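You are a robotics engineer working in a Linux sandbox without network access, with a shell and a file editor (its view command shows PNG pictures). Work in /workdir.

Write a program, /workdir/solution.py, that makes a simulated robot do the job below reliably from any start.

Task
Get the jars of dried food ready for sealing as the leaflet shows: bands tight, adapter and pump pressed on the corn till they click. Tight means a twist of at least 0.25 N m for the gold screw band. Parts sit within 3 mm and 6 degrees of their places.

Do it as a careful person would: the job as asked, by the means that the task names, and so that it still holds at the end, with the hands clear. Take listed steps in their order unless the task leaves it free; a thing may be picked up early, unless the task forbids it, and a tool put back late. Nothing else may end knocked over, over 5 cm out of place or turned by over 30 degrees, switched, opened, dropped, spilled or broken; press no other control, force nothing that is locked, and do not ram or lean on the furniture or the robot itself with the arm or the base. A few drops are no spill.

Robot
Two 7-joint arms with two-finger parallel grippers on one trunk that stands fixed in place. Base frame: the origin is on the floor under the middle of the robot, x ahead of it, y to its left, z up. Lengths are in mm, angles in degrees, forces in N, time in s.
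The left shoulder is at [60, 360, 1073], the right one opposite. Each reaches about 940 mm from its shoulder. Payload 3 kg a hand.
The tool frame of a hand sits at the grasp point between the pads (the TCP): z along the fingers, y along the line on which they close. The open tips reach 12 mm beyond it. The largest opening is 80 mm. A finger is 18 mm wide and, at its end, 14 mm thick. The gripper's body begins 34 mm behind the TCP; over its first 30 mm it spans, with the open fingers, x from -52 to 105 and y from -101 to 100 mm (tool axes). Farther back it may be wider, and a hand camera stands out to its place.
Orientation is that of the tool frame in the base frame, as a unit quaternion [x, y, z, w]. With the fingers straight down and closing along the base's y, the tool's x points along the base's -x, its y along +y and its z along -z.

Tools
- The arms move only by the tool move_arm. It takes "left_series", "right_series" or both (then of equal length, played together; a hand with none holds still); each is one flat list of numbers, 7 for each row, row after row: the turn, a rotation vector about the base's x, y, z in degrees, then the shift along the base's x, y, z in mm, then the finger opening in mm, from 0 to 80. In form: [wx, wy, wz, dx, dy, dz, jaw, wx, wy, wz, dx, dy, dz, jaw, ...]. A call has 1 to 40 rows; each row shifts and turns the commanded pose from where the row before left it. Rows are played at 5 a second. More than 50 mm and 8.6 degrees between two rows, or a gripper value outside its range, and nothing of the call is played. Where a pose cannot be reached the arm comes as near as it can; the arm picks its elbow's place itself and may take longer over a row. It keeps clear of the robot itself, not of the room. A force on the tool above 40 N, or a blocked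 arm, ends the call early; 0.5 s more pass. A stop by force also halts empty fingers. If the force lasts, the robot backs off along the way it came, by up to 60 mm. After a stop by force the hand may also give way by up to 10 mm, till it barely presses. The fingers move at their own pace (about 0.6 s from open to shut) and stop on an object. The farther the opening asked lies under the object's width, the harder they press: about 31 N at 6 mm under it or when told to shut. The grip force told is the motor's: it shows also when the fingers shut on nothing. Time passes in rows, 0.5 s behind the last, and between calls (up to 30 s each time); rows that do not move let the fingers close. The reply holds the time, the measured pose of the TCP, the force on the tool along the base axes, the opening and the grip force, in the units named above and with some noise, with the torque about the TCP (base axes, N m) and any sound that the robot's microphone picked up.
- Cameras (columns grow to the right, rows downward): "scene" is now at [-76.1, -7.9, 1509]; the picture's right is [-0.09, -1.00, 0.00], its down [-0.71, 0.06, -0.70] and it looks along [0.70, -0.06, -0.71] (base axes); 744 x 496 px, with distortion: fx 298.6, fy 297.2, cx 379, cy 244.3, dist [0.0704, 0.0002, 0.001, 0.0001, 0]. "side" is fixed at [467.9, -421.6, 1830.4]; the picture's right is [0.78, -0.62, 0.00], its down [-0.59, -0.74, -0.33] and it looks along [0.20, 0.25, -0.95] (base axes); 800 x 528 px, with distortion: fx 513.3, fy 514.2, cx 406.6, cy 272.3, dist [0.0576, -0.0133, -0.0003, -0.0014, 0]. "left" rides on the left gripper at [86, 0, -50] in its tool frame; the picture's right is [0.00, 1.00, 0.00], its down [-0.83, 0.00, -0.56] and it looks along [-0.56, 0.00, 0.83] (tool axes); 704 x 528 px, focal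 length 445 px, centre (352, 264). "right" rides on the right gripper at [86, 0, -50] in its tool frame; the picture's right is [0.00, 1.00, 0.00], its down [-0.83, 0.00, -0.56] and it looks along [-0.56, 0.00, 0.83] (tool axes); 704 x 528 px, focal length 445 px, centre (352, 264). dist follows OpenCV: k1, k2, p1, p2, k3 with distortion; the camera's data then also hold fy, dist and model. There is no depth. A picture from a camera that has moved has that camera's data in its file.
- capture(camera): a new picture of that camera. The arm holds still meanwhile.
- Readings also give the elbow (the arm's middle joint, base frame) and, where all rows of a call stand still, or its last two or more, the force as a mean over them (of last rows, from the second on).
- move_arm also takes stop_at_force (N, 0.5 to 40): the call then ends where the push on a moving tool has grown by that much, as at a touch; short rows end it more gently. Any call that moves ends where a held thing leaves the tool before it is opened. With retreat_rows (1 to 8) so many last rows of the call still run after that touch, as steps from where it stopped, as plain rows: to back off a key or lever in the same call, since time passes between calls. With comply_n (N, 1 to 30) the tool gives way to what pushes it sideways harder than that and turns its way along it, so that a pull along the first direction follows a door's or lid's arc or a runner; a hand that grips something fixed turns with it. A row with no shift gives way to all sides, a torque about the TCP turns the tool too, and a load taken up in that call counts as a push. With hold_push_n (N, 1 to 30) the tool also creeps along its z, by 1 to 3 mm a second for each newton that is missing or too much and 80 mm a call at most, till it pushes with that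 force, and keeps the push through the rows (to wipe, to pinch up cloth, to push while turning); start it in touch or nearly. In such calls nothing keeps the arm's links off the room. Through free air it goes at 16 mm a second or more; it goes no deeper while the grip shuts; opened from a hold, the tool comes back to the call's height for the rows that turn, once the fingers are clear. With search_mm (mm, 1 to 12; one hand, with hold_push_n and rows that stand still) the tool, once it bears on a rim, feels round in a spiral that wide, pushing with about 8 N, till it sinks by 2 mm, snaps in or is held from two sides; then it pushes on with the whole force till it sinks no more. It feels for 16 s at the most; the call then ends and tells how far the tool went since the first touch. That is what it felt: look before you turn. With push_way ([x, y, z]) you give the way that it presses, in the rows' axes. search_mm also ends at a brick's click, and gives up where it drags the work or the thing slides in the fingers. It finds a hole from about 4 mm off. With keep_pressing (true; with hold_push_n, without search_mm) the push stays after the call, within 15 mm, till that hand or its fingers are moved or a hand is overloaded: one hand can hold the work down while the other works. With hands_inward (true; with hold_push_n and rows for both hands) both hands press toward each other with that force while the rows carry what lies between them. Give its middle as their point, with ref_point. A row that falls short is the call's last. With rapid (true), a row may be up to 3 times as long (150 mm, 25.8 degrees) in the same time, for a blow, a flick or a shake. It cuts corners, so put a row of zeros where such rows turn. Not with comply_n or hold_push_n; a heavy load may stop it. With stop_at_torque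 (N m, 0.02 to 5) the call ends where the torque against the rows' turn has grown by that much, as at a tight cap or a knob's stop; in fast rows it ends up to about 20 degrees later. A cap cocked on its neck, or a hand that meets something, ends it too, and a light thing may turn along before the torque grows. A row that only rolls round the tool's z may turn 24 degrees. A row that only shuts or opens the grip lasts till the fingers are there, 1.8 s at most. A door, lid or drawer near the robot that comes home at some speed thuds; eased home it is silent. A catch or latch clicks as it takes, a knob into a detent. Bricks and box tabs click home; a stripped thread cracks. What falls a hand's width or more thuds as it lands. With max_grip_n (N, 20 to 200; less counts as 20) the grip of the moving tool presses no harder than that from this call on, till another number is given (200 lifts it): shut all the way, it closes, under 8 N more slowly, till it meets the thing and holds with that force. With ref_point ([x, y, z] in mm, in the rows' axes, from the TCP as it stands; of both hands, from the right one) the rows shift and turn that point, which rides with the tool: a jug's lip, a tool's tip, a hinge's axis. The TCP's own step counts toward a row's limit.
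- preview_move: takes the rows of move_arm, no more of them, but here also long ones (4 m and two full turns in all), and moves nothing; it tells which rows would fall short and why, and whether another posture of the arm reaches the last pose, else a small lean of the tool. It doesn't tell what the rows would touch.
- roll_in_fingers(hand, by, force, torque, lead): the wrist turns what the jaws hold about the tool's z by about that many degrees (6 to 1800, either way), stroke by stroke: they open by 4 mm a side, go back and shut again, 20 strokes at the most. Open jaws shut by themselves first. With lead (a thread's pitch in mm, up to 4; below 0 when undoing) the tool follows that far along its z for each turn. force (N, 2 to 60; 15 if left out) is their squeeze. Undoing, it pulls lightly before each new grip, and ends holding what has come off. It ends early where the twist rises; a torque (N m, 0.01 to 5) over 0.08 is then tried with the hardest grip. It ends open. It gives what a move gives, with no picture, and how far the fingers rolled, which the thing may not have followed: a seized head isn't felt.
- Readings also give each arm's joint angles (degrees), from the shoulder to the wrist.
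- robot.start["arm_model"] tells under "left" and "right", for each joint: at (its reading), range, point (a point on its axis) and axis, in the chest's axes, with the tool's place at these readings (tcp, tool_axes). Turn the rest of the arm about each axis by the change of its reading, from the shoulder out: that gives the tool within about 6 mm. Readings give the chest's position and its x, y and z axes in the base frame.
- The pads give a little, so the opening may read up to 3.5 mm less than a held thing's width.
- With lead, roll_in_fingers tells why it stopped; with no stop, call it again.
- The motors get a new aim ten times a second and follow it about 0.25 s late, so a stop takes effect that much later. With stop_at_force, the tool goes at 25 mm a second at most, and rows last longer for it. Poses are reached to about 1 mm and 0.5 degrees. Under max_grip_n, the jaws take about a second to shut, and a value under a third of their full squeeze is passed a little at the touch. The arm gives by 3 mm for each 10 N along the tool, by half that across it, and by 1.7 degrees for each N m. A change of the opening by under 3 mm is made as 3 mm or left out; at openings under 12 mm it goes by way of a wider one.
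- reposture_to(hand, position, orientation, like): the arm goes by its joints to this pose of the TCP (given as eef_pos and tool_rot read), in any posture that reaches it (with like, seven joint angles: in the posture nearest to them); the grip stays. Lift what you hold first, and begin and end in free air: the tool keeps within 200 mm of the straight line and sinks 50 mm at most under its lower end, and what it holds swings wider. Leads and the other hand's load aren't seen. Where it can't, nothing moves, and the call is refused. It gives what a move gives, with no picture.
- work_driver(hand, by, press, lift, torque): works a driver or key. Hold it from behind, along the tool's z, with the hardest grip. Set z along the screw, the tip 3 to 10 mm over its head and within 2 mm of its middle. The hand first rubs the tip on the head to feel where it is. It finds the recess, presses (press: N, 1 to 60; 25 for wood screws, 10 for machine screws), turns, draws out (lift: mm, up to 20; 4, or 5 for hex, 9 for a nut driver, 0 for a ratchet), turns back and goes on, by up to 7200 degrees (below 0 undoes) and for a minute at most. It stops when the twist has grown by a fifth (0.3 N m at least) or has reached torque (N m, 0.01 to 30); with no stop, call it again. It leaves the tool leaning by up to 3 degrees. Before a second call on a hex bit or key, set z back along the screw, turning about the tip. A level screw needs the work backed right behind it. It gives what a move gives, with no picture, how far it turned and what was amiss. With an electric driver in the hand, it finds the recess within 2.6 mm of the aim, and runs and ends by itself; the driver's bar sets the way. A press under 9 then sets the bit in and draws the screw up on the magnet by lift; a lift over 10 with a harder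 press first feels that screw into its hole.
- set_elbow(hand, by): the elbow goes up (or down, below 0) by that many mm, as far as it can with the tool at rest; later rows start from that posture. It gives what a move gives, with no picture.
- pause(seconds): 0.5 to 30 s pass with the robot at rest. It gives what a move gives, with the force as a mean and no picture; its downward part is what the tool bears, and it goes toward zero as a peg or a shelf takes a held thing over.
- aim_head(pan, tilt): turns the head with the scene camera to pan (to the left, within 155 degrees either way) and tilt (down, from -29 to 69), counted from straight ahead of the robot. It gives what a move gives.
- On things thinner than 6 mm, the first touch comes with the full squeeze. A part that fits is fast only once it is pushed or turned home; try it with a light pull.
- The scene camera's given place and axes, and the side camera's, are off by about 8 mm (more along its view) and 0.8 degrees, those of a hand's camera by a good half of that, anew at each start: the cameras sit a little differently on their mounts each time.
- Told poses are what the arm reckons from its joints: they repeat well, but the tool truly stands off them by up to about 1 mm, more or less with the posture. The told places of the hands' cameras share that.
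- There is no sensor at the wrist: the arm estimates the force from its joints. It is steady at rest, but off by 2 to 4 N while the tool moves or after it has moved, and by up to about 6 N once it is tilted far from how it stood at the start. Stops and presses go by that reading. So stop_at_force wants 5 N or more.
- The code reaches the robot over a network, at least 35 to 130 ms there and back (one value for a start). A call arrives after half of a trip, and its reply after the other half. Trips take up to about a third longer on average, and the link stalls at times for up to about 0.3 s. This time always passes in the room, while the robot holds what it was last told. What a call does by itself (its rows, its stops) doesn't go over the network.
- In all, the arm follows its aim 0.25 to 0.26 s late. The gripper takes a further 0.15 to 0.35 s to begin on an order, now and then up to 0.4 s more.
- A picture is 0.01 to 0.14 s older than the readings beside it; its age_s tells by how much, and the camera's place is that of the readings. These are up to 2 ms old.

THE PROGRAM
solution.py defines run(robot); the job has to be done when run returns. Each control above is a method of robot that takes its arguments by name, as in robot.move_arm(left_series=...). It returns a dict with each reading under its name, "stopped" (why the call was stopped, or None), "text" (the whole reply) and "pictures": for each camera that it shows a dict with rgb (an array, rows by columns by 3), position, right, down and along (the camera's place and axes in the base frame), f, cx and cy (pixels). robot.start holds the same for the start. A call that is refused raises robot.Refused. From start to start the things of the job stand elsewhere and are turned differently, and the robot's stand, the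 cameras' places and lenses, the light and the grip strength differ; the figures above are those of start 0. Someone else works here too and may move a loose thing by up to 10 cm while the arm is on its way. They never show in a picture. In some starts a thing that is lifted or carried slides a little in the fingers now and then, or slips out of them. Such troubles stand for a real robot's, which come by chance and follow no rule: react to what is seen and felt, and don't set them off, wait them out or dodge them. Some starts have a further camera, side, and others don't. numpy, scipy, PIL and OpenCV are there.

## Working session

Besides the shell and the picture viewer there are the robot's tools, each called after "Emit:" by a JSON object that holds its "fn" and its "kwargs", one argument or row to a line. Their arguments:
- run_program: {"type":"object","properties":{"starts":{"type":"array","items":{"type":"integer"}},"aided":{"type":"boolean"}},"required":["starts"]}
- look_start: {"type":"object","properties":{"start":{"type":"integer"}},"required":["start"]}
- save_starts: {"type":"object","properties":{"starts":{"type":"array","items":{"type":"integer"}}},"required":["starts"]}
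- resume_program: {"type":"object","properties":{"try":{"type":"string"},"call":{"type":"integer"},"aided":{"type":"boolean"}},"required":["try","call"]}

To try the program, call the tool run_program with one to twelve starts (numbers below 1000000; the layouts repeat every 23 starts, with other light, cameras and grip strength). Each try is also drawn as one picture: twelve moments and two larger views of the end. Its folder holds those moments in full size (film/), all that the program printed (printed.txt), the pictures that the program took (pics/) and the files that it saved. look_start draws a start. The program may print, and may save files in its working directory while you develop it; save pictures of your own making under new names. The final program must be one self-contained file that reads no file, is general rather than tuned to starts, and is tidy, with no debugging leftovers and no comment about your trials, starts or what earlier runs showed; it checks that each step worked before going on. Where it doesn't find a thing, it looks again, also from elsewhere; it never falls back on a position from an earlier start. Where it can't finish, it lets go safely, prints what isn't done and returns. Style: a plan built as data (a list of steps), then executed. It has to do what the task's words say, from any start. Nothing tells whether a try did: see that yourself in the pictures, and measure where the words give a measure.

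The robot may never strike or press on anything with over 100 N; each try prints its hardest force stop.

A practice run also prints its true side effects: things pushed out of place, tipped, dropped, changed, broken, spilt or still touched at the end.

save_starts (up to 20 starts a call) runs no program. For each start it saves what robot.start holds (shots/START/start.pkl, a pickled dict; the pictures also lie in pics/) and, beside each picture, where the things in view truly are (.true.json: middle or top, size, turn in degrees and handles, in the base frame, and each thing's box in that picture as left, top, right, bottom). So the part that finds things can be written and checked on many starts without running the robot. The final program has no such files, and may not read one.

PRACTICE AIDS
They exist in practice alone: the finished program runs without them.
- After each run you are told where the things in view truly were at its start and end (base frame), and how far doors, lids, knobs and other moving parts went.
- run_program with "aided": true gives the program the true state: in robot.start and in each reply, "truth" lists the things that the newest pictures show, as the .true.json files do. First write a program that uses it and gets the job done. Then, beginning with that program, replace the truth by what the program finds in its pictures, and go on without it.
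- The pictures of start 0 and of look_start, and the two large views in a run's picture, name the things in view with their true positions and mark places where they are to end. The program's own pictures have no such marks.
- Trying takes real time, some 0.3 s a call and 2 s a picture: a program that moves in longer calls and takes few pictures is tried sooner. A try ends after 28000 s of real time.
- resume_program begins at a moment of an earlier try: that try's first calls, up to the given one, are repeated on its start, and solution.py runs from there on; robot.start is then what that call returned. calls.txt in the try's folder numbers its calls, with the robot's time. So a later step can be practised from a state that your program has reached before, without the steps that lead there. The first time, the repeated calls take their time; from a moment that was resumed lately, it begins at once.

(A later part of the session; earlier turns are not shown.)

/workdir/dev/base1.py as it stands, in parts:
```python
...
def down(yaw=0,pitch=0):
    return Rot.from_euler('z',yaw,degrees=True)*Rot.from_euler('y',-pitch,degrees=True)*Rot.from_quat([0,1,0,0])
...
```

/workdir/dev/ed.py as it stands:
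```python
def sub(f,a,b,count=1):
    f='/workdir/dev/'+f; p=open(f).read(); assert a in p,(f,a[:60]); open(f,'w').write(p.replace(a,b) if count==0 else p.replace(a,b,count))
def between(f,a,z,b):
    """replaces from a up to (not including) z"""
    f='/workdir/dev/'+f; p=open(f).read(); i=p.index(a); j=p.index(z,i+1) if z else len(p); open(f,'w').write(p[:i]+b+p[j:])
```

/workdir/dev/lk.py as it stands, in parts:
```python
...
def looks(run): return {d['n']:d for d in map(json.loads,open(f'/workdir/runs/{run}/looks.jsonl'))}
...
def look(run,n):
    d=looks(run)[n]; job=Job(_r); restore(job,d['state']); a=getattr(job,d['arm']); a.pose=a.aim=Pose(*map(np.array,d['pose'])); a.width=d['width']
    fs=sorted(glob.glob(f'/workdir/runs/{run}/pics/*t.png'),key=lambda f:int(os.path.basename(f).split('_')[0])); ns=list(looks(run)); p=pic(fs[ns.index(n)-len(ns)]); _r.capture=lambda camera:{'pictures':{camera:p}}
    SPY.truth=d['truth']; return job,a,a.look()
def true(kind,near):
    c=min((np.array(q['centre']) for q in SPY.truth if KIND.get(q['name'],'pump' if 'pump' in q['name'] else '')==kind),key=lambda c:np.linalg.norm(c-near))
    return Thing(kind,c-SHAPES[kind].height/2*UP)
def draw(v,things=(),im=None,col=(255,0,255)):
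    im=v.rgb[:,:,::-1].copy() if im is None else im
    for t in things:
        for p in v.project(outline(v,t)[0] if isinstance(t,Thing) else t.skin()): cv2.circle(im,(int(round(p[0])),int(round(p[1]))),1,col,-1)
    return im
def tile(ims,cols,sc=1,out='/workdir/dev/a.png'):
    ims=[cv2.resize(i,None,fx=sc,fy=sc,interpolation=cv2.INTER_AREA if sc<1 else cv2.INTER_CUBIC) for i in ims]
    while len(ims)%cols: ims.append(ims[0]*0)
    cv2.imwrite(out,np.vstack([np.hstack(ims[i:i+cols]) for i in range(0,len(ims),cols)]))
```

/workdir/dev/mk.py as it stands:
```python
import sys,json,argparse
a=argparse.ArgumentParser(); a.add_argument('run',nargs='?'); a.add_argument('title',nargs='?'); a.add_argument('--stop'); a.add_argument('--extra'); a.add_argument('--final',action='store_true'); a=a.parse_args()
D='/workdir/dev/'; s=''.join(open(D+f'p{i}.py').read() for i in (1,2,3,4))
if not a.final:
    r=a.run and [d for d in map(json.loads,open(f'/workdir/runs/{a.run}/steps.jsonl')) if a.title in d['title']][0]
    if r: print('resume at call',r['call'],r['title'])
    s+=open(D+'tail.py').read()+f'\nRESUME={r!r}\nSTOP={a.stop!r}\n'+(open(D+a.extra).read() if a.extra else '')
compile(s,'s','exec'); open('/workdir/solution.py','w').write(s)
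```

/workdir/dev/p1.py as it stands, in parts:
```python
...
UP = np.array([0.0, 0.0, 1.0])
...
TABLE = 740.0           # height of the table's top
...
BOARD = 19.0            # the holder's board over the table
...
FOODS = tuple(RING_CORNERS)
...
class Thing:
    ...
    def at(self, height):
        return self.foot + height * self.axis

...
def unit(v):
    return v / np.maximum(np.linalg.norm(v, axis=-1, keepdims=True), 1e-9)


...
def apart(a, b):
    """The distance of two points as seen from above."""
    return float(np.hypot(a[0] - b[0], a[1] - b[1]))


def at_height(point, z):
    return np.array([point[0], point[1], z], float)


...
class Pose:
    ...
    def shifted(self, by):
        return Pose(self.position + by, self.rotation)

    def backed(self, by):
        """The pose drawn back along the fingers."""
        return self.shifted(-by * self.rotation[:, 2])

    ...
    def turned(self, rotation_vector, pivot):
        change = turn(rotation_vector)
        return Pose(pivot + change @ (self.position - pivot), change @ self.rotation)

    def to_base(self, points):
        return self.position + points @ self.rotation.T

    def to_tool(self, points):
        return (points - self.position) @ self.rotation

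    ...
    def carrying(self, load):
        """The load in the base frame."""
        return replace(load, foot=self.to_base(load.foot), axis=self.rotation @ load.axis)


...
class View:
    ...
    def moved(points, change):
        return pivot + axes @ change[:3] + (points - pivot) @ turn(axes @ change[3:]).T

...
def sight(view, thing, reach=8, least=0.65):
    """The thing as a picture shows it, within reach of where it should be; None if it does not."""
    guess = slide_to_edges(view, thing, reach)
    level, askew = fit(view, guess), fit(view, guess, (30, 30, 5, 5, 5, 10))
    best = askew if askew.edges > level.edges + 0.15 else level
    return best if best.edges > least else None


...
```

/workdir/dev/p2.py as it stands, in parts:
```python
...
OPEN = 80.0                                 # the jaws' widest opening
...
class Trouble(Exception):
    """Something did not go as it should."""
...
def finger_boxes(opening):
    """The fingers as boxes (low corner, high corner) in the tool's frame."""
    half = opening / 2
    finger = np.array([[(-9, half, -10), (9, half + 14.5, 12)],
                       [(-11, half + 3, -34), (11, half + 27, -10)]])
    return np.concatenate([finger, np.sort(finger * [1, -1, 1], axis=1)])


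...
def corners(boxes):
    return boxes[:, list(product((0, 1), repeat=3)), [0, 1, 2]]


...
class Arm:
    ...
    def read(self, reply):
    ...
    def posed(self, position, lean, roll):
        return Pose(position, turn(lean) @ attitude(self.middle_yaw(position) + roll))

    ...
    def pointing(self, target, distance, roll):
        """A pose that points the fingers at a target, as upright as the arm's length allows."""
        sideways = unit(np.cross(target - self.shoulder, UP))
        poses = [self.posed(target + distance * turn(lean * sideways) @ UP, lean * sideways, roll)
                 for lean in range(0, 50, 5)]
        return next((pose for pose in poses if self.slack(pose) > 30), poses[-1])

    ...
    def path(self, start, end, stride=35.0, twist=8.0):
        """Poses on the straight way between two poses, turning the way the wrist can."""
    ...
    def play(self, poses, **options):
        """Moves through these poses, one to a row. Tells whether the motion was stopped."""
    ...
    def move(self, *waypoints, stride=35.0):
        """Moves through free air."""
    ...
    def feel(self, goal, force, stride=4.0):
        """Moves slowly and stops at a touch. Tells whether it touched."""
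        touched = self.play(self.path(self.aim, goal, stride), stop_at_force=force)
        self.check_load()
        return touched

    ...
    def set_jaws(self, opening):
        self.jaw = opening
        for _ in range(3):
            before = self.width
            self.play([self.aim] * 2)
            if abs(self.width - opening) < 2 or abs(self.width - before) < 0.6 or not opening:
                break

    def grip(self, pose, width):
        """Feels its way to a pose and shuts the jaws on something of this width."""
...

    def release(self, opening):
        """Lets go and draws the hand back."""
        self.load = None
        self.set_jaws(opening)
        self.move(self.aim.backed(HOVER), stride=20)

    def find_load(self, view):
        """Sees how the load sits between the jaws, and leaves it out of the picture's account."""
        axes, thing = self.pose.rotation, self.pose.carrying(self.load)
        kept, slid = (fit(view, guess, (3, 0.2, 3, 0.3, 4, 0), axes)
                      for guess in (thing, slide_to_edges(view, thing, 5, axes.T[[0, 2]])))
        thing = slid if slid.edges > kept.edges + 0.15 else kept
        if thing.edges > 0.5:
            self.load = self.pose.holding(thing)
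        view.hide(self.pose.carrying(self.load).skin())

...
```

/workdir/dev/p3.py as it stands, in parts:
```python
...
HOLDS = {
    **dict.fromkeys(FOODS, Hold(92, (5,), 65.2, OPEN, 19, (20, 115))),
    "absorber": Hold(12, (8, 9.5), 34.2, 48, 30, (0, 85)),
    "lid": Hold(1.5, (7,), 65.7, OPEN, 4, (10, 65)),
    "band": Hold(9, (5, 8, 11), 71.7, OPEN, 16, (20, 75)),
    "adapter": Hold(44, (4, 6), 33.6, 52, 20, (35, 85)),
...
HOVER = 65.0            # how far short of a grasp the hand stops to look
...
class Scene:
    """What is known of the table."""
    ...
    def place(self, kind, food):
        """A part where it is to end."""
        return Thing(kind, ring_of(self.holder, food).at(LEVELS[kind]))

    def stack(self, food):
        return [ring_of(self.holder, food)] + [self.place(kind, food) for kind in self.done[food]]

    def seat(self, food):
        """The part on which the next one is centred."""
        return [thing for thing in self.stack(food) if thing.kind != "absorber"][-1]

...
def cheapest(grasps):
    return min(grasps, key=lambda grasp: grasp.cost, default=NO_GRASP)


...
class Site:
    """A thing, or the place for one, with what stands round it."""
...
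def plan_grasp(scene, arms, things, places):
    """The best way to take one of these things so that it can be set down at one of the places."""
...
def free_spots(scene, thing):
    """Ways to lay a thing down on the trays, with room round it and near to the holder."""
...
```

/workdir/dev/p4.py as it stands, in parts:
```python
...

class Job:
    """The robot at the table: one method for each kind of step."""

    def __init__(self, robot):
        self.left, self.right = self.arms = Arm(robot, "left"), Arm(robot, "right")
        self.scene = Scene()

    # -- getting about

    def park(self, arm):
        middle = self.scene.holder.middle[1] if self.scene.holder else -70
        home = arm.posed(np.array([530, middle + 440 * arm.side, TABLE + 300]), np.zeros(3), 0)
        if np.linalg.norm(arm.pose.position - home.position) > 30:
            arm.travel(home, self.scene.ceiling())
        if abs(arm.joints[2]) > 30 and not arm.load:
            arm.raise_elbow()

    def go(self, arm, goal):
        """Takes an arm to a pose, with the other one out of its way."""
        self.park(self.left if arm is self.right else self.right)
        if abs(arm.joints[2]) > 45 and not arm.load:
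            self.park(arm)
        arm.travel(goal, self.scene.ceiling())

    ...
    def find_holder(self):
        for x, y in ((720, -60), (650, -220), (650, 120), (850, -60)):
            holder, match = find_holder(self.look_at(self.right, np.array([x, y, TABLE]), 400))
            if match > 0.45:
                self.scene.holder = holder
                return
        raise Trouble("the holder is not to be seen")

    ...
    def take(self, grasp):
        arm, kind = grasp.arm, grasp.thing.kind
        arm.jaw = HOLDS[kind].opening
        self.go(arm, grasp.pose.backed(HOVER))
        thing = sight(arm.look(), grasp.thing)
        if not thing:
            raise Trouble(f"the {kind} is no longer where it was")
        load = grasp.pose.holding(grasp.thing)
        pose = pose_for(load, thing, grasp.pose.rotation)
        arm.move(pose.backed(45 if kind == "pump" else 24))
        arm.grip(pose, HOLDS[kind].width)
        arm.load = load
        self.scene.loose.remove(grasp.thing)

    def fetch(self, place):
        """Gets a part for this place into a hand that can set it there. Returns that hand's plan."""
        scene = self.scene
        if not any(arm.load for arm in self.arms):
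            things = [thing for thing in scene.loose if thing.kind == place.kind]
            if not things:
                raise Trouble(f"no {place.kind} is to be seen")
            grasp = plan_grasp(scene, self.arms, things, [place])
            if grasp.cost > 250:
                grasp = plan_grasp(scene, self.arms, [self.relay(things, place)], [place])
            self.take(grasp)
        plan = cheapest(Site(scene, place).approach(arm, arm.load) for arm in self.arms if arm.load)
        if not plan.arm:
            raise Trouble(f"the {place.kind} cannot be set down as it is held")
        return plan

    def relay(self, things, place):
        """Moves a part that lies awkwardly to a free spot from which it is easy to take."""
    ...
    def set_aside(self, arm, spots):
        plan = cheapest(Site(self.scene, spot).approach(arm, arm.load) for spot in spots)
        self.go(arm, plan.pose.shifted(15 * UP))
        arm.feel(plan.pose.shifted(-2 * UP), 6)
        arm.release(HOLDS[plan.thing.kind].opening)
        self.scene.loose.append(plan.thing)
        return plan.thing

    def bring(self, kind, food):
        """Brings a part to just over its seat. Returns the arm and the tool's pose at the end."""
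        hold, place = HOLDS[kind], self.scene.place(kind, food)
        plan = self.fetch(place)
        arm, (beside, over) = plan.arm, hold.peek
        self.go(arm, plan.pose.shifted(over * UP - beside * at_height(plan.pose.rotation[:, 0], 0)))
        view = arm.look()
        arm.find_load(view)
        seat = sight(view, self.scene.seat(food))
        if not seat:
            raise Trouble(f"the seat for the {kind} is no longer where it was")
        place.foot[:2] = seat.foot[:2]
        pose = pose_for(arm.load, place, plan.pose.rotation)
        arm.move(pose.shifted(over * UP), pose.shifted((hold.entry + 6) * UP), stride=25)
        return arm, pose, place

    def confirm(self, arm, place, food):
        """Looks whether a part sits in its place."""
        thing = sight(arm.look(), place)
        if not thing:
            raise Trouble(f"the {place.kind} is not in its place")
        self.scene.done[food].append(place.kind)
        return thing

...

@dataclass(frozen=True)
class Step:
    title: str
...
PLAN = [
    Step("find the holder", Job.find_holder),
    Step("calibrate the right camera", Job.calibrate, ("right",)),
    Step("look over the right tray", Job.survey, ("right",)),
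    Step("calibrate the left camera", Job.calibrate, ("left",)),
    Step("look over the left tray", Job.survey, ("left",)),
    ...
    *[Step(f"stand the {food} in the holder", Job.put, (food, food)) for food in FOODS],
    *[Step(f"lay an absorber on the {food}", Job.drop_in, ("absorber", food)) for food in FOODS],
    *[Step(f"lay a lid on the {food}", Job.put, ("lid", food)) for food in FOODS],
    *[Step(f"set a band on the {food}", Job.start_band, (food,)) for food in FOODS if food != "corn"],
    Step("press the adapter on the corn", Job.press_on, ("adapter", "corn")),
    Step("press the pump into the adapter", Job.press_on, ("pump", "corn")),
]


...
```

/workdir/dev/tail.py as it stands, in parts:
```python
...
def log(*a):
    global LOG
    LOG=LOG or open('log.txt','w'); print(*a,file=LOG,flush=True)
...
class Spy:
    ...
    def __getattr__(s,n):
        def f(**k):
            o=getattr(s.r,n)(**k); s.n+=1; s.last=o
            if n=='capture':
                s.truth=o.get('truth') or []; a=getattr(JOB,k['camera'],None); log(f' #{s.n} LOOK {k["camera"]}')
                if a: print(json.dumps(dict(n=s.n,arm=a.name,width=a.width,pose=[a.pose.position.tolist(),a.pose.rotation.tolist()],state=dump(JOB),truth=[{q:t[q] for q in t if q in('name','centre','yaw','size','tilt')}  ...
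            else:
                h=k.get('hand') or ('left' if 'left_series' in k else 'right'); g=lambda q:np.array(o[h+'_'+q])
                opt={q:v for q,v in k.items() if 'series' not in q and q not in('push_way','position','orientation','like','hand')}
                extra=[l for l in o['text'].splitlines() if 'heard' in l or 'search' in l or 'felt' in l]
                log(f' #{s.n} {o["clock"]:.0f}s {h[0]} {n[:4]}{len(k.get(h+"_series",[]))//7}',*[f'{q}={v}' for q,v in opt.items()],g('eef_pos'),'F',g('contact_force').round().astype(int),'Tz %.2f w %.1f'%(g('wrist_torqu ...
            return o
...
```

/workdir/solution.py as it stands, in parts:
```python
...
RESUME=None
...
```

```bash
cd /workdir/runs/016_start0; sed -n '/stand the peas/,$p' log.txt | grep -v '^ #' | sed 's/moved.*//; s/ tilt 0.0@[-0-9]*//' | cut -c1-130 | head -100; sed -n '/absorber on the peas/,/absorber on the corn/p' log.txt | grep '^ #' | cut -c1-120
```

```text
== stand the peas in the holder (call 56)
   grasp 21 ('left', array([570.3, 184.7, 793.4]), 'lean 0 roll 14')
   sight peas [570.8 185.6 793.4] e0.83 c0.69 err [-0.2  0.6  0.4] 
   load [0.2 0.2 5. ] pitch 0.7 peas [ 620.5 -183.3  923.4] tilt 1.1@99 e0.64 c0.33 err [0.5 0.7 0.4]
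   sight peas ring [ 619.4 -162.7  768.2] e1.10 c1.00  
   sight peas [ 619.4 -163.4  808. ] e0.88 c0.72 err [ 0.4 -0.4 -0. ] 
== stand the corn in the holder (call 69)
   grasp 45 ('right', array([590.8,  84.8, 793.4]), 'lean 0 roll -55')
   sight corn [591.5  85.2 793.4] e0.97 c0.74 err [0.5 0.2 0.4] 
   load [-0.1  0.1  5.5] pitch 0.2 corn [ 750.3 -154.5  922. ] tilt 0.2@-123 e0.81 c0.47 err [ 0.3 -0.5  0. ]
   sight corn ring [ 734.9 -167.5  768.2] e0.98 c1.00  
   sight corn [ 735.  -167.3  808. ] e0.99 c0.82 err [-0.  -0.3 -0. ] 
== stand the carrots in the holder (call 82)
   grasp 21 ('left', array([694.5,  85.2, 793.4]), 'lean 0 roll -2')
   sight carrots [695.2  85.2 793.4] e0.83 c0.56 err [0.2 0.2 0.4] 
   load [ 0.1 -0.   6.9] pitch -0.1 carrots [626.9 -68.8 920.6] tilt 0.3@-13 e0.75 c0.41 err [-0.1 -0.8  0.6]
   sight carrots ring [624.2 -47.3 768.3] e0.97 c1.00  
   sight carrots [623.6 -48.5 808. ] e0.90 c0.42 err [ 0.6 -0.5  0. ] 
== stand the beets in the holder (call 95)
   grasp 43 ('left', array([694.8, 185.6, 793.4]), 'lean 10 roll 0')
   sight beets [695.2 185.5 793.4] e0.84 c0.57 err [0.2 0.5 0.4] 
   load [-0.1  0.   5.1] pitch -9.8 beets [752.1 -68.3 922.1] tilt 0.2@113 e0.78 c0.27 err [ 0.1 -0.3  0.1]
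   sight beets ring [738.6 -51.3 768.2] e1.08 c0.75  
   sight beets [738.2 -52.1 808. ] e0.92 c0.53 err [ 0.2 -0.1 -0. ] 
== shots (call 107)
== lay an absorber on the peas (call 112)
   grasp 39 ('left', array([579.4, 290.5, 752.4]), 'lean 0 roll 3')
   sight absorber [580.1 290.3 752.4] e1.01 c1.00 err [0.1 0.3 0.4] 
   load [-1.9 -0.1  9.2] pitch 0.4 absorber [ 620.1 -164.7  919.5] tilt 0.5@109 e0.94 c0.00 err [ 2.1 -1.7 -0.5]
   sight peas [ 619.8 -163.2  808. ] e0.84 c0.73 err [ 0.8 -0.2 -0. ] 
   sight absorber [ 611.4 -162.8  835. ] e0.85 c0.92 err [ 0.4 -0.8  0. ] 
== lay an absorber on the corn (call 125)
   grasp 96 ('left', array([769.8, 214.2, 752.4]), 'lean 20 roll -53')
   sight absorber [769.6 213.8 752.4] e1.03 c0.97 err [-0.4 -0.2  0.4] 
   load [-0.5  0.3  8.5] pitch 19.9 absorber [ 733.7 -167.5  918.4] tilt 0.2@126 e1.05 c0.81 err [-1.3  1.5 -0.6]
   sight corn [ 734.  -166.3  808. ] e0.83 c0.88 err [-1.   0.7  0. ] 
   sight absorber [ 731.9 -162.3  835. ] e0.89 c1.00 err [-1.1  0.7  0. ] 
== lay an absorber on the carrots (call 137)
   grasp 42 ('left', array([667.6, 317. , 752.4]), 'lean 0 roll -41')
   sight absorber [667.5 317.3 752.4] e1.12 c0.80 err [-0.5  0.3  0.4] 
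   load [-1.2  0.   9.2] pitch -0.0 absorber [624.9 -50.3 918.2] tilt 0.3@131 e1.02 c0.15 err [ 1.9 -1.3 -0.8]
   sight carrots [624.4 -48.  808. ] e0.89 c0.39 err [1.4 0.  0. ] 
   sight absorber [616.6 -41.6 835. ] e0.84 c0.87 err [ 0.6 -0.6 -0. ] 
== lay an absorber on the beets (call 149)
   grasp 112 ('left', array([883.1, 198. , 748. ]), 'lean 20 roll 46')
   sight absorber [884.1 197.  748. ] e0.75 c0.91 err [ 0.1 -0.  -0. ] 
   load [-1.2 -0.   9.4] pitch -20.1 absorber [739.  -53.5 920.8] tilt 0.3@19 e0.85 c0.75 err [-0.  -0.5  0.8]
   sight beets [738.1 -51.4 808. ] e0.81 c0.45 err [0.1 0.6 0. ] 
   sight absorber [738.  -50.4 835. ] e0.70 c0.88 err [-0.   0.6  0. ] 
== shots (call 161)
== lay a lid on the peas (call 166)
   grasp 32 ('right', array([ 694.6, -425.2,  757.9]), 'lean 0 roll 1')
   sight lid [ 695.8 -424.6  757.9] e0.81 c1.00 err [ 0.8  0.4 -0.1] 
   load [-0.7 -0.   6.3] pitch -0.2 lid [ 627.5 -156.7  922.2] tilt 0.2@-19 e0.84 c0.99 err [0.5 0.3 0.2]
   sight peas [ 619.8 -163.4  808. ] e0.94 c0.17 err [ 0.8 -0.4  0. ] 
   sight lid [ 619.3 -163.2  857.2] e0.87 c0.96 err [ 0.3 -0.2  0.2] 
== lay a lid on the corn (call 178)
   grasp 33 ('right', array([ 590.3, -425.7,  757.9]), 'lean 0 roll 2')
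   sight lid [ 591.8 -425.   757.9] e0.86 c0.97 err [ 0.8 -0.  -0.1] 
   load [ 0.4 -0.4  6.3] pitch -0.1 lid [ 741.6 -161.2  922.4] tilt 0.1@74 e0.69 c0.99 err [ 0.6 -0.2  0.4]
   sight corn [ 735.5 -167.4  808. ] e0.89 c0.17 err [ 0.5 -0.4 -0. ] 
   sight lid [ 735.6 -167.   857.2] e0.93 c0.88 err [0.6 0.  0.2] 
== lay a lid on the carrots (call 190)
   grasp 36 ('right', array([ 590.2, -325.5,  757.9]), 'lean 0 roll 1')
   sight lid [ 591.6 -325.   757.9] e0.85 c0.97 err [ 0.6  0.  -0.1] 
   load [ 0.4 -0.1  6.1] pitch -0.3 lid [630.4 -41.5 921.8] tilt 0.7@-0 e0.87 c1.00 err [0.4 0.5 0.8]
   sight carrots [623.9 -48.2 808. ] e0.90 c0.21 err [ 0.9 -0.2  0. ] 
   sight lid [624.4 -47.9 857.2] e0.94 c1.00 err [0.4 0.1 0.2] 
== lay a lid on the beets (call 202)
   grasp 36 ('right', array([ 694.5, -325.3,  757.9]), 'lean 0 roll 72')
   sight lid [ 695.1 -324.4  757.9] e0.88 c0.98 err [ 0.1  0.6 -0.1] 
   load [-0.2 -0.1  7. ] pitch -0.4 lid [746.7 -45.4 921.8] tilt 0.4@97 e0.82 c0.99 err [ 0.7  0.6 -0.2]
   sight beets [738.9 -51.5 808. ] e1.02 c0.14 err [ 0.9  0.5 -0. ] 
   sight lid [739.6 -51.3 857.2] e0.83 c1.00 err [ 0.6 -0.3  0.2] 
== shots (call 214)
== set a band on the peas (call 220)
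   grasp 31 ('right', array([ 695.1, -524.7,  752.9]), 'lean 0 roll 30')
   sight band [ 695.3 -525.   752.9] e0.77 c1.00 err [ 0.3  0.  -0.1] 
   load [-0.  -0.2  5.4] pitch -0.7 band [ 634.9 -150.7  926.2] tilt 0.7@29 e0.97 c0.50 err [ 0.9  0.3 -0.8]
   sight lid [ 619.1 -163.6  857.2] e0.86 c0.94 err [ 0.1 -0.6  0.2] 
   sight band [ 619.7 -162.1  856.3] e0.79 c0.11 err [ 0.7 -0.1  0.3] 
== set a band on the carrots (call 233)
   grasp 34 ('right', array([ 801. , -436.6,  752.9]), 'lean 0 roll 11')
   sight band [ 802.  -436.5  751.5] tilt 0.3@-114 e0.87 c1.00 err [ 1.   0.5 -1.5] 
   load [-0.3 -0.4  5. ] pitch -0.9 band [636.9 -33.8 926.9] tilt 0.9@69 e0.94 c0.67 err [ 0.9  0.2 -0.1]
   sight lid [624.3 -48.1 857.2] e0.88 c0.98 err [ 0.3 -0.1  0.2] 
   sight band [624.2 -48.5 856.3] e0.83 c0.11 err [ 0.2 -0.5  0.3] 
== set a band on the beets (call 245)
   grasp 34 ('right', array([ 591.6, -525.7,  752.9]), 'lean 0 roll 32')
   sight band [ 591.7 -524.2  751.6] tilt 0.1@-111 e0.84 c1.00 err [ 0.7  0.8 -1.4] 
   load [ 0.2 -0.2  3.7] pitch -0.9 band [753.  -40.  927.5] tilt 0.9@38 e0.94 c0.52 err [ 1.   0.  -0.5]
   sight lid [739.4 -51.5 857.2] e0.79 c0.97 err [ 0.4 -0.5  0.2] 
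   sight band [738.  -52.3 856.3] e0.82 c0.11 err [ 0.  -0.3  0.3] 
== press the adapter on the corn (call 258)
   grasp 19 ('right', array([ 798.4, -339.7,  769.9]), 'lean 0 roll -7')
   sight adapter [ 799.3 -340.2  769.9] e0.93 c0.98  
   load [-0.9 -0.1  5.3] pitch 0.2 adapter [ 753.2 -136.   948.5] tilt 0.2@-136 e0.96 c0.71 
   sight lid [ 735.9 -166.5  857.2] e0.87 c0.89 err [0.9 0.5 0.2] 
   !! TROUBLE the right arm fell short
   holder [ 680. -108.  759.] 88 0.27
 #113 244s r move19 [ 530.3 -548.4 1040.4] F [0 1 0] Tz 0.06 w 80.1 j3 -3 ey -382 
 #114 247s l move8 [578.7 290.  829.9] F [-1  0  1] Tz 0.11 w 47.9 j3 -15 ey 304 
 #115 LOOK left
 #116 248s l move2 [579.9 290.8 788.6] F [0 0 0] Tz 0.03 w 47.9 j3 -12 ey 296 
 #117 250s l move7 stop_at_force=8 [580.2 290.8 764.5] F [-1  1  1] Tz 0.00 w 47.9 j3 -11 ey 291 
 #118 252s l move2 [580.3 290.6 764.7] F [-1  1  1] Tz 0.01 w 34.2 j3 -11 ey 291 
 #119 257s l move19 [ 619.  -163.1  932.7] F [-1  0  0] Tz 0.05 w 34.2 j3 -5 ey 153 
 #120 LOOK left
 #121 258s l move3 [ 618.  -161.2  885.4] F [-1  1  1] Tz 0.02 w 34.2 j3 -7 ey 144 
 #122 260s l move4 stop_at_force=7 [ 618.9 -161.3  870.4] F [-1  0  0] Tz 0.08 w 34.2 j3 -7 ey 143 
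 #123 261s l move2 [ 618.8 -161.3  870.6] F [-1  0  1] Tz 0.08 w 38.4 j3 -7 ey 143 
 #124 263s l move4 [ 619.2 -161.6  935.5] F [-1  1  0] Tz 0.15 w 38.4 j3 -7 ey 151 
 #125 LOOK left
```

```bash
cd /workdir/runs/016_start0; sed -n '/band on the beets/,$p' log.txt | sed -n '13,42p' | cut -c1-190; cd /workdir/dev; cat > t.py <<'E'
exec(open('lk.py').read())
R='016_start0'; ims=[]; ns=list(looks(R)); print([n for n in ns if n>100])
for n in (109,112,120,125,163,216):
    n=min(ns,key=lambda m:abs(m-n)); job,a,v=look(R,n); h,m=find_holder(v); print(n,h.middle,h.yaw,round(m,2),[(lambda s: s and round(s.edges,2))(sight(v,job.scene.seat(f))) for f in FOODS])
    ims.append(draw(v,[true('absorber',a.pose.position)] if n in(120,125) else []))
tile(ims,3,.62)
E
python t.py
```

```text
 #253 494s r move4 [739.2 -51.5 878. ] F [0 0 0] Tz -0.04 w 70.6 j3 8 ey -257 
 #254 496s r move6 stop_at_force=7 [739.6 -50.7 870. ] F [ 0  1 -1] Tz 0.07 w 70.6 j3 8 ey -257 stopped in row 5 (right hand): the force on the tool changed by as muc
 #255 514s r move8 hold_push_n=10 search_mm=3 [738.5 -51.2 860. ] F [ 2 -4  9] Tz 0.06 w 70.6 j3 8 ey -255 
 #256 515s r move2 [738.5 -51.3 860. ] F [2 1 0] Tz 0.03 w 80.1 j3 8 ey -255 
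 #257 517s r move4 [735.4 -49.8 919. ] F [0 1 0] Tz 0.03 w 80.1 j3 8 ey -260 
 #258 LOOK right
   sight band [738.  -52.3 856.3] tilt 0.0@73 e0.82 c0.11 err [ 0.  -0.3  0.3] moved [-1.3 -0.9 -0. ]
== press the adapter on the corn (call 258)
   grasp 19 ('right', array([ 798.4, -339.7,  769.9]), 'lean 0 roll -7')
 #259 521s r move11 [ 798.3 -339.2  857.5] F [1 0 0] Tz 0.05 w 52.1 j3 5 ey -364 
 #260 LOOK right
   sight adapter [ 799.3 -340.2  769.9] tilt 0.0@-147 e0.93 c0.98  moved [ 0.9 -0.5 -0. ]
 #261 522s r move2 [ 799.9 -340.5  817. ] F [0 1 0] Tz 0.06 w 52.1 j3 5 ey -364 
 #262 524s r move7 stop_at_force=8 [ 799.1 -340.3  792. ] F [0 0 0] Tz 0.05 w 52.1 j3 4 ey -364 
 #263 526s r move2 [ 799.1 -340.3  792.2] F [0 1 0] Tz 0.04 w 33.0 j3 4 ey -364 
 #264 529s r move12 [ 752.6 -136.8  972.3] F [ 1  0 -2] Tz -0.22 w 33.0 j3 12 ey -301 
 #265 LOOK right
   load [-0.9 -0.1  5.3] pitch 0.2 adapter [ 753.2 -136.   948.5] tilt 0.2@-136 e0.96 c0.71 
   sight lid [ 735.9 -166.5  857.2] tilt 0.0@-61 e0.87 c0.89 err [0.9 0.5 0.2] moved [1.3 1.  0. ]
 #266 531s r move5 [ 735.5 -167.9  914.7] F [1 0 0] Tz 0.07 w 32.8 j3 11 ey -315 
 #267 533s r move7 stop_at_force=7 [ 735.5 -168.1  898.4] F [ 0  1 -2] Tz -0.08 w 32.8 j3 11 ey -314 stopped in row 7 (right hand): the force on the tool changed by as muc
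 #268 535s r move8 hold_push_n=15 [ 736.4 -167.   894.3] F [-3  0 15] Tz 0.10 w 32.8 j3 11 ey -313 
 #269 537s r move8 hold_push_n=22 [ 736.8 -166.4  890.1] F [-7 -1 21] Tz 0.03 w 32.5 j3 11 ey -312  heard: snap
 #270 540s r move2 [ 737.2 -166.5  890.2] F [-1  0  0] Tz 0.08 w 51.5 j3 11 ey -312 
 #271 541s r move4 [ 735.2 -167.9  941.8] F [ 0  1 -1] Tz 0.00 w 51.5 j3 11 ey -316 
   !! TROUBLE the right arm fell short
 #272 544s r move13 [ 683.3 -115.8 1051.9] F [ 1  0 -1] Tz -0.10 w 51.5 j3 16 ey -292 
 #273 LOOK right
   holder [ 680. -108.  759.] 88 0.27
   sight band [ 617.3 -162.9  851.5] tilt 0.0@-145 e0.90 c0.38 err [-1.7 -0.9 -4.5] moved [-3.5  0.3  0. ]
[102, 107, 109, 112, 115, 120, 125, 127, 132, 137, 139, 144, 149, 151, 156, 161, 163, 166, 168, 173, 178, 180, 185, 190, 192, 197, 202, 204, 209, 214, 217, 220, 222, 227, 233, 235, 240, 245, 247, 252, 258, 260, 265, 273, 275, 277, 279, 281, 284, 286, 288, 290, 293, 295, 297, 299, 301, 304, 306, 308, 310]
109 [ 680. -108.  759.] 88 0.45 [np.float64(0.96), np.float64(0.87), np.float64(0.9), np.float64(1.12)]
112 [ 680. -108.  759.] 88 0.47 [np.float64(1.12), np.float64(1.02), np.float64(0.98), np.float64(1.13)]
120 [ 680. -108.  759.] 88 0.41 [np.float64(0.84), np.float64(0.84), None, None]
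125 [ 680. -108.  759.] 88 0.42 [np.float64(0.88), np.float64(0.85), None, None]
163 [ 680. -108.  759.] 88 0.39 [np.float64(0.95), np.float64(0.89), np.float64(0.76), np.float64(1.13)]
217 [ 680. -108.  759.] 88 0.3 [np.float64(0.97), np.float64(1.01), np.float64(1.05), np.float64(0.96)]
```

View /workdir/dev/a.png

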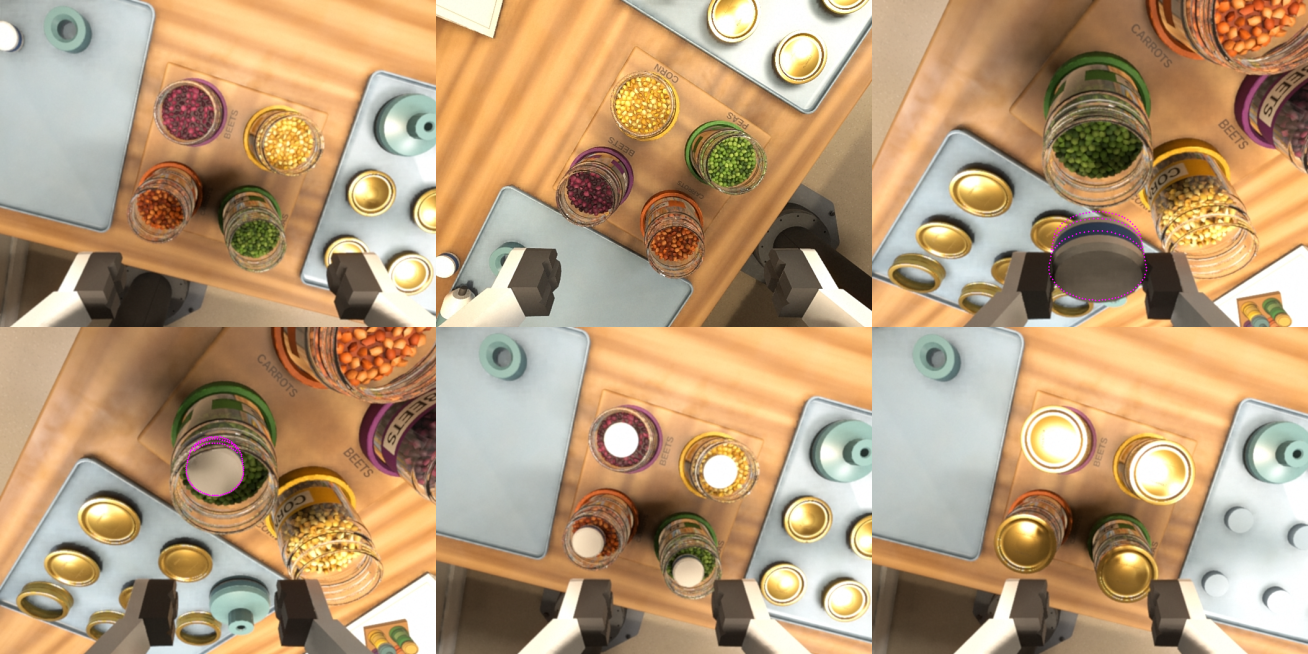

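```bash
cd /workdir/dev; cat > x2.py <<'E'
def yaws(arm,p):
    arm.look(); log('   truth',[(q['name'][-5:],q['centre'],q['yaw']) for q in SPY.truth if apart(q['centre'],p)<9 and 'abs' not in q['name']])
def exp(job):
    arm=job.right
    for food,push,stop in (('peas',8,0.3),('carrots',22,0.35),('beets',15,0.6)):
        p=job.scene.place('band',food).at(16)
        start=arm.posed(p,np.zeros(3),140); arm.jaw=OPEN
        job.go(arm,start.backed(HOVER)); b=job.scene.place('band',food); b.foot[2]+=4.8; b=sight(arm.look(),b); p=at_height(b.foot,p[2])
        for stroke in range(2):
            arm.move(arm.posed(p+25*UP,np.zeros(3),140)); arm.grip(arm.posed(p,np.zeros(3),140),71.7)
            for part in range(1 if stroke==0 else 4):
                n=20 if stroke==0 else 4
                arm.push(push,[arm.aim]*(5 if part==0 else 0)+[arm.aim.turned(-12*(i+1)*UP*(1 if stroke==0 else .5),p) for i in range(n)]+[arm.aim.turned(-12*n*UP*(1 if stroke==0 else .5),p)]*2,stop_at_torque=stop)
                yaws(arm,p)
            arm.set_jaws(OPEN); arm.play([arm.aim.shifted(20*UP)])
        yaws(arm,p)
PLAN.insert(['adapter' in s.title for s in PLAN].index(True),Step(RESUME['title'],exp)); del PLAN[-2:]
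E
sed -i "s/(o\['stopped'\] or '')\[:70\]/(o['stopped'] or '').replace('stopped in ','').replace(' hand)',')').replace('the force on the tool changed by as much','TOUCH')[:46]/" tail.py; python mk.py 016_start0 adapter --extra x2.py
```

```text
resume at call 258 press the adapter on the corn
```

Emit:
{"fn": "resume_program", "kwargs": {
  "try": "016_start0",
  "call": 258,
  "aided": true
}}

```text
start 0: the program ran to its end; ended at 640 s after 69 calls; force stops 0; side effects: none; picture: runs/017_start0/film.png
truly, at the start (base frame, mm): jar holder middle [724.0, -129.0, 758.0], turned -1.0 degrees; jar of dried corn middle [591.0, 85.0, 793.0], turned -90.0 degrees; oxygen absorber middle [580.0, 290.0, 752.0], turned -90.0 degrees; gold jar lid middle [591.0, -325.0, 758.0], turned -90.0 degrees; jar of dried peas middle [571.0, 185.0, 793.0], turned -165.0 degrees; oxygen absorber middle [668.0, 317.0, 752.0], turned -152.0 degrees; gold jar lid middle [591.0, -425.0, 758.0], turned -90.0 degrees; jar of dried carrots middle [695.0, 85.0, 793.0], turned -90.0 degrees; oxygen absorber middle [770.0, 214.0, 752.0], turned 8.0 degrees; gold jar lid middle [695.0, -325.0, 758.0], turned -90.0 degrees; jar of dried beets middle [695.0, 185.0, 793.0], turned -90.0 degrees; oxygen absorber middle [884.0, 197.0, 748.0], turned -153.0 degrees; gold jar lid middle [695.0, -425.0, 758.0], turned -90.0 degrees; gold screw band middle [591.0, -525.0, 753.0], turned -90.0 degrees; gold screw band middle [695.0, -525.0, 753.0], turned -90.0 degrees; gold screw band middle [801.0, -437.0, 753.0], turned -80.0 degrees
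truly, at the end (base frame, mm): jar holder middle [679.0, -110.0, 758.0], turned -2.0 degrees; jar of dried corn middle [735.0, -167.0, 808.0], turned -80.0 degrees; oxygen absorber middle [617.0, -155.0, 835.0], turned -155.0 degrees; gold jar lid middle [625.0, -47.0, 857.0], turned -123.0 degrees; jar of dried peas middle [620.0, -163.0, 808.0], turned 93.0 degrees; oxygen absorber middle [621.0, -37.0, 835.0], turned -142.0 degrees; gold jar lid middle [735.0, -167.0, 857.0], turned -94.0 degrees; jar of dried carrots middle [624.0, -47.0, 808.0], turned -129.0 degrees; oxygen absorber middle [733.0, -163.0, 835.0], turned -102.0 degrees; gold jar lid middle [739.0, -53.0, 857.0], turned 128.0 degrees; jar of dried beets middle [740.0, -53.0, 808.0], turned -141.0 degrees; oxygen absorber middle [740.0, -52.0, 835.0], turned 56.0 degrees; gold jar lid middle [620.0, -162.0, 857.0], turned -160.0 degrees; gold screw band middle [740.0, -53.0, 852.0], turned -91.0 degrees; gold screw band middle [620.0, -163.0, 852.0], turned -89.0 degrees; gold screw band middle [624.0, -47.0, 852.0], turned -28.0 degrees
```

```bash
cd /workdir/runs/017_start0; grep -v LOOK log.txt | grep -v 'stop_at_force' | sed 's/hold_push_n/P/; s/stop_at_torque/T/; s/ j3.*ey -[0-9]*//; s/\.0//g' | sed "s/('r lid'[^)]*)//" | cut -c1-150
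```

```text
== press the adapter on the corn (call 258)
 #259 522s r move23 [ 619.8 -163.3  923.1] F [ 1  1 -1] Tz 02 w 80.1 
   sight band [ 619.5 -162.6  856.3] tilt 0@-175 e0.77 c09 err [ 0.5 -0.6  0.3] moved [-0.5  0.7 -0. ]
 #261 523s r move2 [ 619.4 -162.   884.4] F [0 1 0] Tz -01 w 80.1 
 #263 527s r move2 [ 619.4 -162.2  858.8] F [0 0 0] Tz 03 w 72 
 #264 533s r move27 P=8 T=0.3 [ 620.3 -162.6  854.2] F [0 0 7] Tz 05 w 72 
   truth [(' peas', [620, -162, 808], 153), , (' band', [620, -162, 852], 8)]
 #266 535s r move2 [ 620.3 -162.7  854.2] F [0 0 0] Tz 02 w 80.1 
 #267 536s r move1 [ 619.  -162.4  869.7] F [ 0  0 -2] Tz -08 w 80.1 
 #268 542s r move30 [ 619.2 -162.6  885.1] F [1 1 0] Tz -01 w 80.1 
 #270 546s r move2 [ 619.3 -162.9  859.9] F [0 1 0] Tz 0.10 w 71.7 
 #271 549s r move11 P=8 T=0.3 [ 619.6 -162.2  859.4] F [-2 -1 10] Tz 03 w 71.7 
   truth [(' peas', [620, -162, 808], 153), , (' band', [620, -162, 852], -16)]
 #273 551s r move6 P=8 T=0.3 [ 619.6 -161.7  859. ] F [-2  0  7] Tz 0.24 w 71.7 
   truth [(' peas', [620, -162, 808], 142), , (' band', [620, -162, 852], -40)]
 #275 553s r move6 P=8 T=0.3 [ 620.  -161.8  858.8] F [0 0 7] Tz 0.18 w 71.7 
   truth [(' peas', [620, -162, 808], 117), , (' band', [620, -162, 852], -64)]
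 #277 555s r move6 P=8 T=0.3 [ 620.1 -162.1  858.6] F [-2 -1 10] Tz 0.12 w 71.7 
   truth [(' peas', [620, -163, 808], 93), , (' band', [620, -163, 852], -89)]
 #279 557s r move2 [ 620.  -162.1  858.6] F [0 1 1] Tz 04 w 80.1 
 #280 558s r move1 [ 619.7 -162.4  874.5] F [ 0  0 -2] Tz 00 w 80.1 
   truth [(' peas', [620, -163, 808], 93), , (' band', [620, -163, 852], -89)]
 #282 562s r move16 [623.3 -49.5 923.7] F [ 1 -1 -2] Tz -06 w 80.1 
   sight band [623.8 -48.8 856.3] tilt 0@-180 e0.79 c0.14 err [-0.2 -0.8  0.3] moved [-0.4  0.  -0. ]
 #284 563s r move2 [623.3 -49.2 884. ] F [1 1 0] Tz 03 w 80.1 
 #286 567s r move2 [623.1 -48.4 858.9] F [-1  1  0] Tz -07 w 72 
 #287 575s r move27 P=22 T=0.35 [625.6 -47.6 853.7] F [-1  1 20] Tz 02 w 72 
   truth [, ('rrots', [625, -47, 808], -99), (' band', [625, -47, 852], 40)]
 #289 577s r move2 [625.6 -48.1 853.7] F [ 0  0 -1] Tz -07 w 80.1 
 #290 578s r move1 [623.5 -49.2 860.9] F [ 0  1 -1] Tz 00 w 80.1 
 #291 585s r move30 [624.4 -49.7 885.2] F [0 1 0] Tz 02 w 80.1 
 #293 589s r move2 [623.6 -48.6 859.3] F [ 0  0 -1] Tz 08 w 71.4 
 #294 592s r move11 P=22 T=0.35 [623.7 -47.3 859. ] F [-7 -4 22] Tz 08 w 71.4 
   truth [, ('rrots', [625, -47, 808], -99), (' band', [625, -47, 852], 16)]
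 #296 594s r move6 P=22 T=0.35 [624.  -46.9 858.9] F [-2 -1  1] Tz 04 w 71.4 row 5 (right): the torque grew by the amount a
   truth [, ('rrots', [625, -47, 808], -108), (' band', [625, -47, 852], -7)]
 #298 595s r move6 P=22 T=0.35 [624.1 -46.5 858.7] F [-2  0  2] Tz 05 w 71.4 row 3 (right): the torque grew by the amount a
   truth [, ('rrots', [625, -47, 808], -118), (' band', [625, -47, 852], -16)]
 #300 597s r move6 P=22 T=0.35 [623.2 -45.6 858.7] F [-2  0  2] Tz -01 w 71.4 row 3 (right): the torque grew by the amount a
   truth [, ('rrots', [624, -46, 808], -129), (' band', [625, -46, 852], -28)]
 #302 598s r move2 [623.7 -45.4 858.1] F [0 0 1] Tz 00 w 80.1 
 #303 599s r move1 [624.1 -45.9 878.2] F [0 0 0] Tz -08 w 80.1 
   truth [, ('rrots', [624, -47, 808], -129), (' band', [624, -47, 852], -28)]
 #305 602s r move11 [739.1 -52.4 924.3] F [ 0  0 -1] Tz -0.14 w 80.1 
   sight band [738.2 -52.6 856.3] tilt 0@174 e0.78 c0.24 err [ 0.2 -0.6  0.3] moved [-0.5  0.4 -0. ]
 #307 603s r move2 [738.9 -52.  883.4] F [0 0 0] Tz 04 w 80.1 
 #309 607s r move2 [738.7 -52.2 859.7] F [-1  1  0] Tz -0.13 w 72 
 #310 615s r move27 P=15 T=0.6 [738.3 -50.7 855.3] F [-1  2 14] Tz 06 w 72 
   truth [, ('beets', [739, -51, 808], -73), (' band', [739, -51, 852], 6)]
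 #312 617s r move2 [738.2 -50.8 855.3] F [0 0 0] Tz 01 w 80.1 
 #313 618s r move1 [738.1 -52.7 865.7] F [ 0  0 -2] Tz -0.11 w 80.1 
 #314 624s r move31 [737.5 -52.4 885.4] F [ 0  1 -1] Tz 08 w 80.1 
 #316 628s r move2 [738.1 -52.7 859.9] F [1 1 0] Tz 00 w 70.6 
 #317 631s r move11 P=15 T=0.6 [738.5 -51.4 859. ] F [-3 -1 14] Tz 0.16 w 70.6 
   truth [, ('beets', [739, -51, 808], -73), (' band', [739, -51, 852], -19)]
 #319 633s r move6 P=15 T=0.6 [739.  -51.2 858.7] F [-3 -1 14] Tz 0.29 w 70.6 
   truth [, ('beets', [740, -51, 808], -94), (' band', [740, -51, 852], -43)]
 #321 635s r move6 P=15 T=0.6 [739.2 -51.1 858.5] F [ 0  1 15] Tz 0.25 w 70.6 
   truth [, ('beets', [740, -52, 808], -117), (' band', [740, -52, 852], -67)]
 #323 637s r move6 P=15 T=0.6 [739.7 -52.  858.4] F [-2  0 14] Tz 0.22 w 70.6 
   truth [, ('beets', [740, -53, 808], -141), (' band', [740, -53, 852], -91)]
 #325 639s r move2 [740.2 -52.  858.2] F [-1  0  0] Tz 08 w 80.1 
 #326 640s r move1 [738.1 -53.5 867.6] F [ 0  1 -1] Tz -02 w 80.1 
   truth [, ('beets', [740, -53, 808], -141), (' band', [740, -53, 852], -91)]
```

```bash
cd /workdir/dev; python - <<'E'
from ed import *
between('p2.py','    def release(self','    def find_load','''    def release(self, opening):
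        """Lets go and draws the hand back. The first stretch takes up what the arm has given."""
        self.load = None
        self.set_jaws(opening)
        away = self.aim.backed(HOVER)
        self.play([self.aim.backed(24)])
        self.move(away)

''')
between('p4.py','    def fetch(self','        plan = cheapest(Site(scene, place)','''    def fetch(self, place, food):
        """Gets a part for this place into a hand that can set it there. Returns that hand's plan."""
        scene = self.scene
        if not any(arm.load for arm in self.arms):
            amiss = self.inspect(self.right, place.kind, food)[0] if self.let_go_there else None
            things = [amiss] if amiss else [t for t in scene.loose if t.kind == place.kind]
            if not things:
                raise Trouble(f"no {place.kind} is to be seen")
            grasp = plan_grasp(scene, self.arms, things, [place])
            if grasp.cost > 250:
                grasp = plan_grasp(scene, self.arms, [self.relay(things, place)], [place])
            self.take(grasp)
            self.let_go_there = False
''')
sub('p4.py','''        self.scene.loose.remove(grasp.thing)''','''        self.scene.loose = [other for other in self.scene.loose if other is not grasp.thing]''')
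sub('p4.py','''        self.scene = Scene()
''','''        self.scene = Scene()
        self.let_go_there = False       # whether the part in work was left on its stack unchecked
''')
sub('p4.py','''        return arm, pose, place
''','''        return arm, pose
''')
between('p4.py','    def confirm(self','@dataclass(frozen=True)\nclass Step','''    def inspect(self, arm, kind, food):
        """Looks at a part on its stack. Returns it, if it is there, and its way to its place."""
        place = self.scene.place(kind, food)
        top = place.at(HOLDS[kind].height)
        if np.linalg.norm(arm.pose.to_tool(top) - HOVER * UP) > 45:
            self.go(arm, arm.pointing(top, HOVER + 25, 0))
        view = arm.look()
        jar = sight(view, self.scene.place(food, food))
        if kind != food and not jar:
            raise Trouble(f"the jar of {food} is no longer where it was")
        if kind != food:
            place.foot[:2] = jar.foot[:2]
        thing = sight(view, place, 13)
        return thing, place.foot - thing.foot if thing else np.full(3, np.inf)

    def leave(self, arm, kind, food, opening):
        self.scene.done[food].append(kind)
        arm.release(opening)

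    # -- the leaflet's steps

    def put(self, kind, food):
        arm, pose = self.bring(kind, food)
        arm.feel(pose.shifted(-3 * UP), 7)
        if arm.pose.position[2] > pose.position[2] + 7:
            raise Trouble(f"the {kind} does not go down to its seat")
        self.let_go_there = True
        arm.release(OPEN)
        if np.linalg.norm(self.inspect(arm, kind, food)[1]) > (4 if kind == food else 2):
            raise Trouble(f"the {kind} does not sit in its place")
        self.let_go_there = False
        self.scene.done[food].append(kind)

    def lay_in(self, food):
        """The fingers do not fit into a jar beside an absorber, so they let go of it at the rim."""
        arm, pose = self.bring("absorber", food)
        tips = pose.to_base(corners(finger_boxes(arm.width)))[..., 2].min()
        arm.feel(pose.shifted((self.scene.seat(food).at(99)[2] - tips) * UP), 7)
        self.leave(arm, "absorber", food, arm.width + 4.5)

    def centre_absorber(self, food):
        """Drags the absorber to the middle of its jar under the fingertips, if need be."""
        arm = self.right
        for _ in range(5):
            absorber, way = self.inspect(arm, "absorber", food)
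            if not absorber:
                raise Trouble("the absorber is not to be seen in the jar")
            way = at_height(way, 0)
            if np.linalg.norm(way) < 1.5:
                return
            touch = arm.posed(absorber.at(28) + 0.3 * way, np.zeros(3), 0)
            arm.set_jaws(0)
            arm.move(touch.backed(20))
            arm.feel(touch.backed(-3), 5)
            if arm.pose.position[2] < touch.position[2] + 5:
                goal = arm.aim.shifted(way + 0.5 * unit(way))
                arm.push(4, [arm.aim] * 2 + arm.path(arm.aim, goal, 1.5))
            arm.move(arm.aim.backed(HOVER + 10))
            arm.set_jaws(OPEN)
        raise Trouble("the absorber does not stay in the middle")

    def start_band(self, food):
        arm, pose = self.bring("band", food)
        arm.feel(pose, 7)
        if arm.pose.position[2] > pose.position[2] + 10:
            arm.push(10, search_mm=3)
        if arm.pose.position[2] > pose.position[2] + 10:
            raise Trouble("the band does not go over the lid")
        self.leave(arm, "band", food, OPEN)

    def tighten(self, food):
        """Screws a band down. At the end it is pressed hard, or the jar would turn in its ring."""
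        arm = self.right
        for force, sweep, pace in ((8, 240, 12), (23, 120, 5), (27, 90, 5), (30, 90, 5)):
            jar, _ = self.inspect(arm, food, food)
            if not jar:
                raise Trouble(f"the jar of {food} is no longer where it was")
            start = arm.posed(at_height(jar.foot, TABLE + BOARD + 99), np.zeros(3), sweep - 120)
            arm.jaw = OPEN
            arm.move(start.backed(HOVER), start.backed(24))
            arm.grip(start, HOLDS["band"].width)
            strokes = [arm.aim.turned(-angle * UP, start.position)
                       for angle in [0] * 4 + list(range(0, sweep + 1, pace))]
            arm.push(force, strokes, stop_at_torque=TWIST)
            tight = "torque" in (arm.stopped or "") and force > 20
            arm.release(OPEN)
            if tight:
                break
        else:
            raise Trouble("the band does not get tight")
        if np.linalg.norm(self.inspect(arm, "band", food)[1]) > 3:
            raise Trouble("the band is not screwed home")

    def press_on(self, kind, food):
        arm, pose = self.bring(kind, food)
        arm.heard = ""
        arm.feel(pose, 7)
        if arm.pose.position[2] > pose.position[2] + HOLDS[kind].entry - 3:
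            arm.push(12, search_mm=4)
        for force in (16, 23, 30):
            if "snap" not in arm.heard:
                arm.push(force)
        if "snap" not in arm.heard:
            raise Trouble(f"the {kind} did not click")
        self.leave(arm, kind, food, HOLDS[kind].opening)

    def stand_back(self):
        """Sets down what a hand still holds, and takes both hands clear."""
        for arm in self.arms:
            if arm.load:
                self.set_aside(arm, free_spots(self.scene, arm.pose.carrying(arm.load)))
            self.park(arm)


''')
between('p4.py','    *[Step(f"lay an absorber','    Step("press the adapter','''    *[Step(f"lay an absorber on the {food}", Job.lay_in, (food,)) for food in FOODS],
    *[Step(f"centre the absorber on the {food}", Job.centre_absorber, (food,)) for food in FOODS],
    *[Step(f"lay a lid on the {food}", Job.put, ("lid", food)) for food in FOODS],
    *[step for food in FOODS if food != "corn"
      for step in (Step(f"set a band on the {food}", Job.start_band, (food,)),
                   Step(f"tighten the band on the {food}", Job.tighten, (food,)))],
''')
sub('p4.py','''("pump", "corn")),
''','''("pump", "corn")),
    Step("take the hands clear", Job.stand_back),
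''')
sub('p4.py','class Job:','TWIST = 0.38            # N m: what counts as tight, with room for the error of the reading\n\n\nclass Job:')
E
python mk.py
cat > lg.sh <<'E'
#!/bin/bash
# lg.sh run 'from' 'to' : compact log excerpt
sed -n "/== .*$2/,/== .*${3:-ZZZ}/p" /workdir/runs/$1/log.txt | grep -v LOOK | sed 's/hold_push_n/P/; s/stop_at_torque/T/; s/stop_at_force/S/; s/ j3 .*ey -\?[0-9]*//; s/ tilt 0.0@[-0-9]*//; s/moved.*//; s/  */ /g; s/\[ /[/g; s/array//' | cut -c1-${W:-140}
E
chmod +x lg.sh
```

```text
(no output)
```

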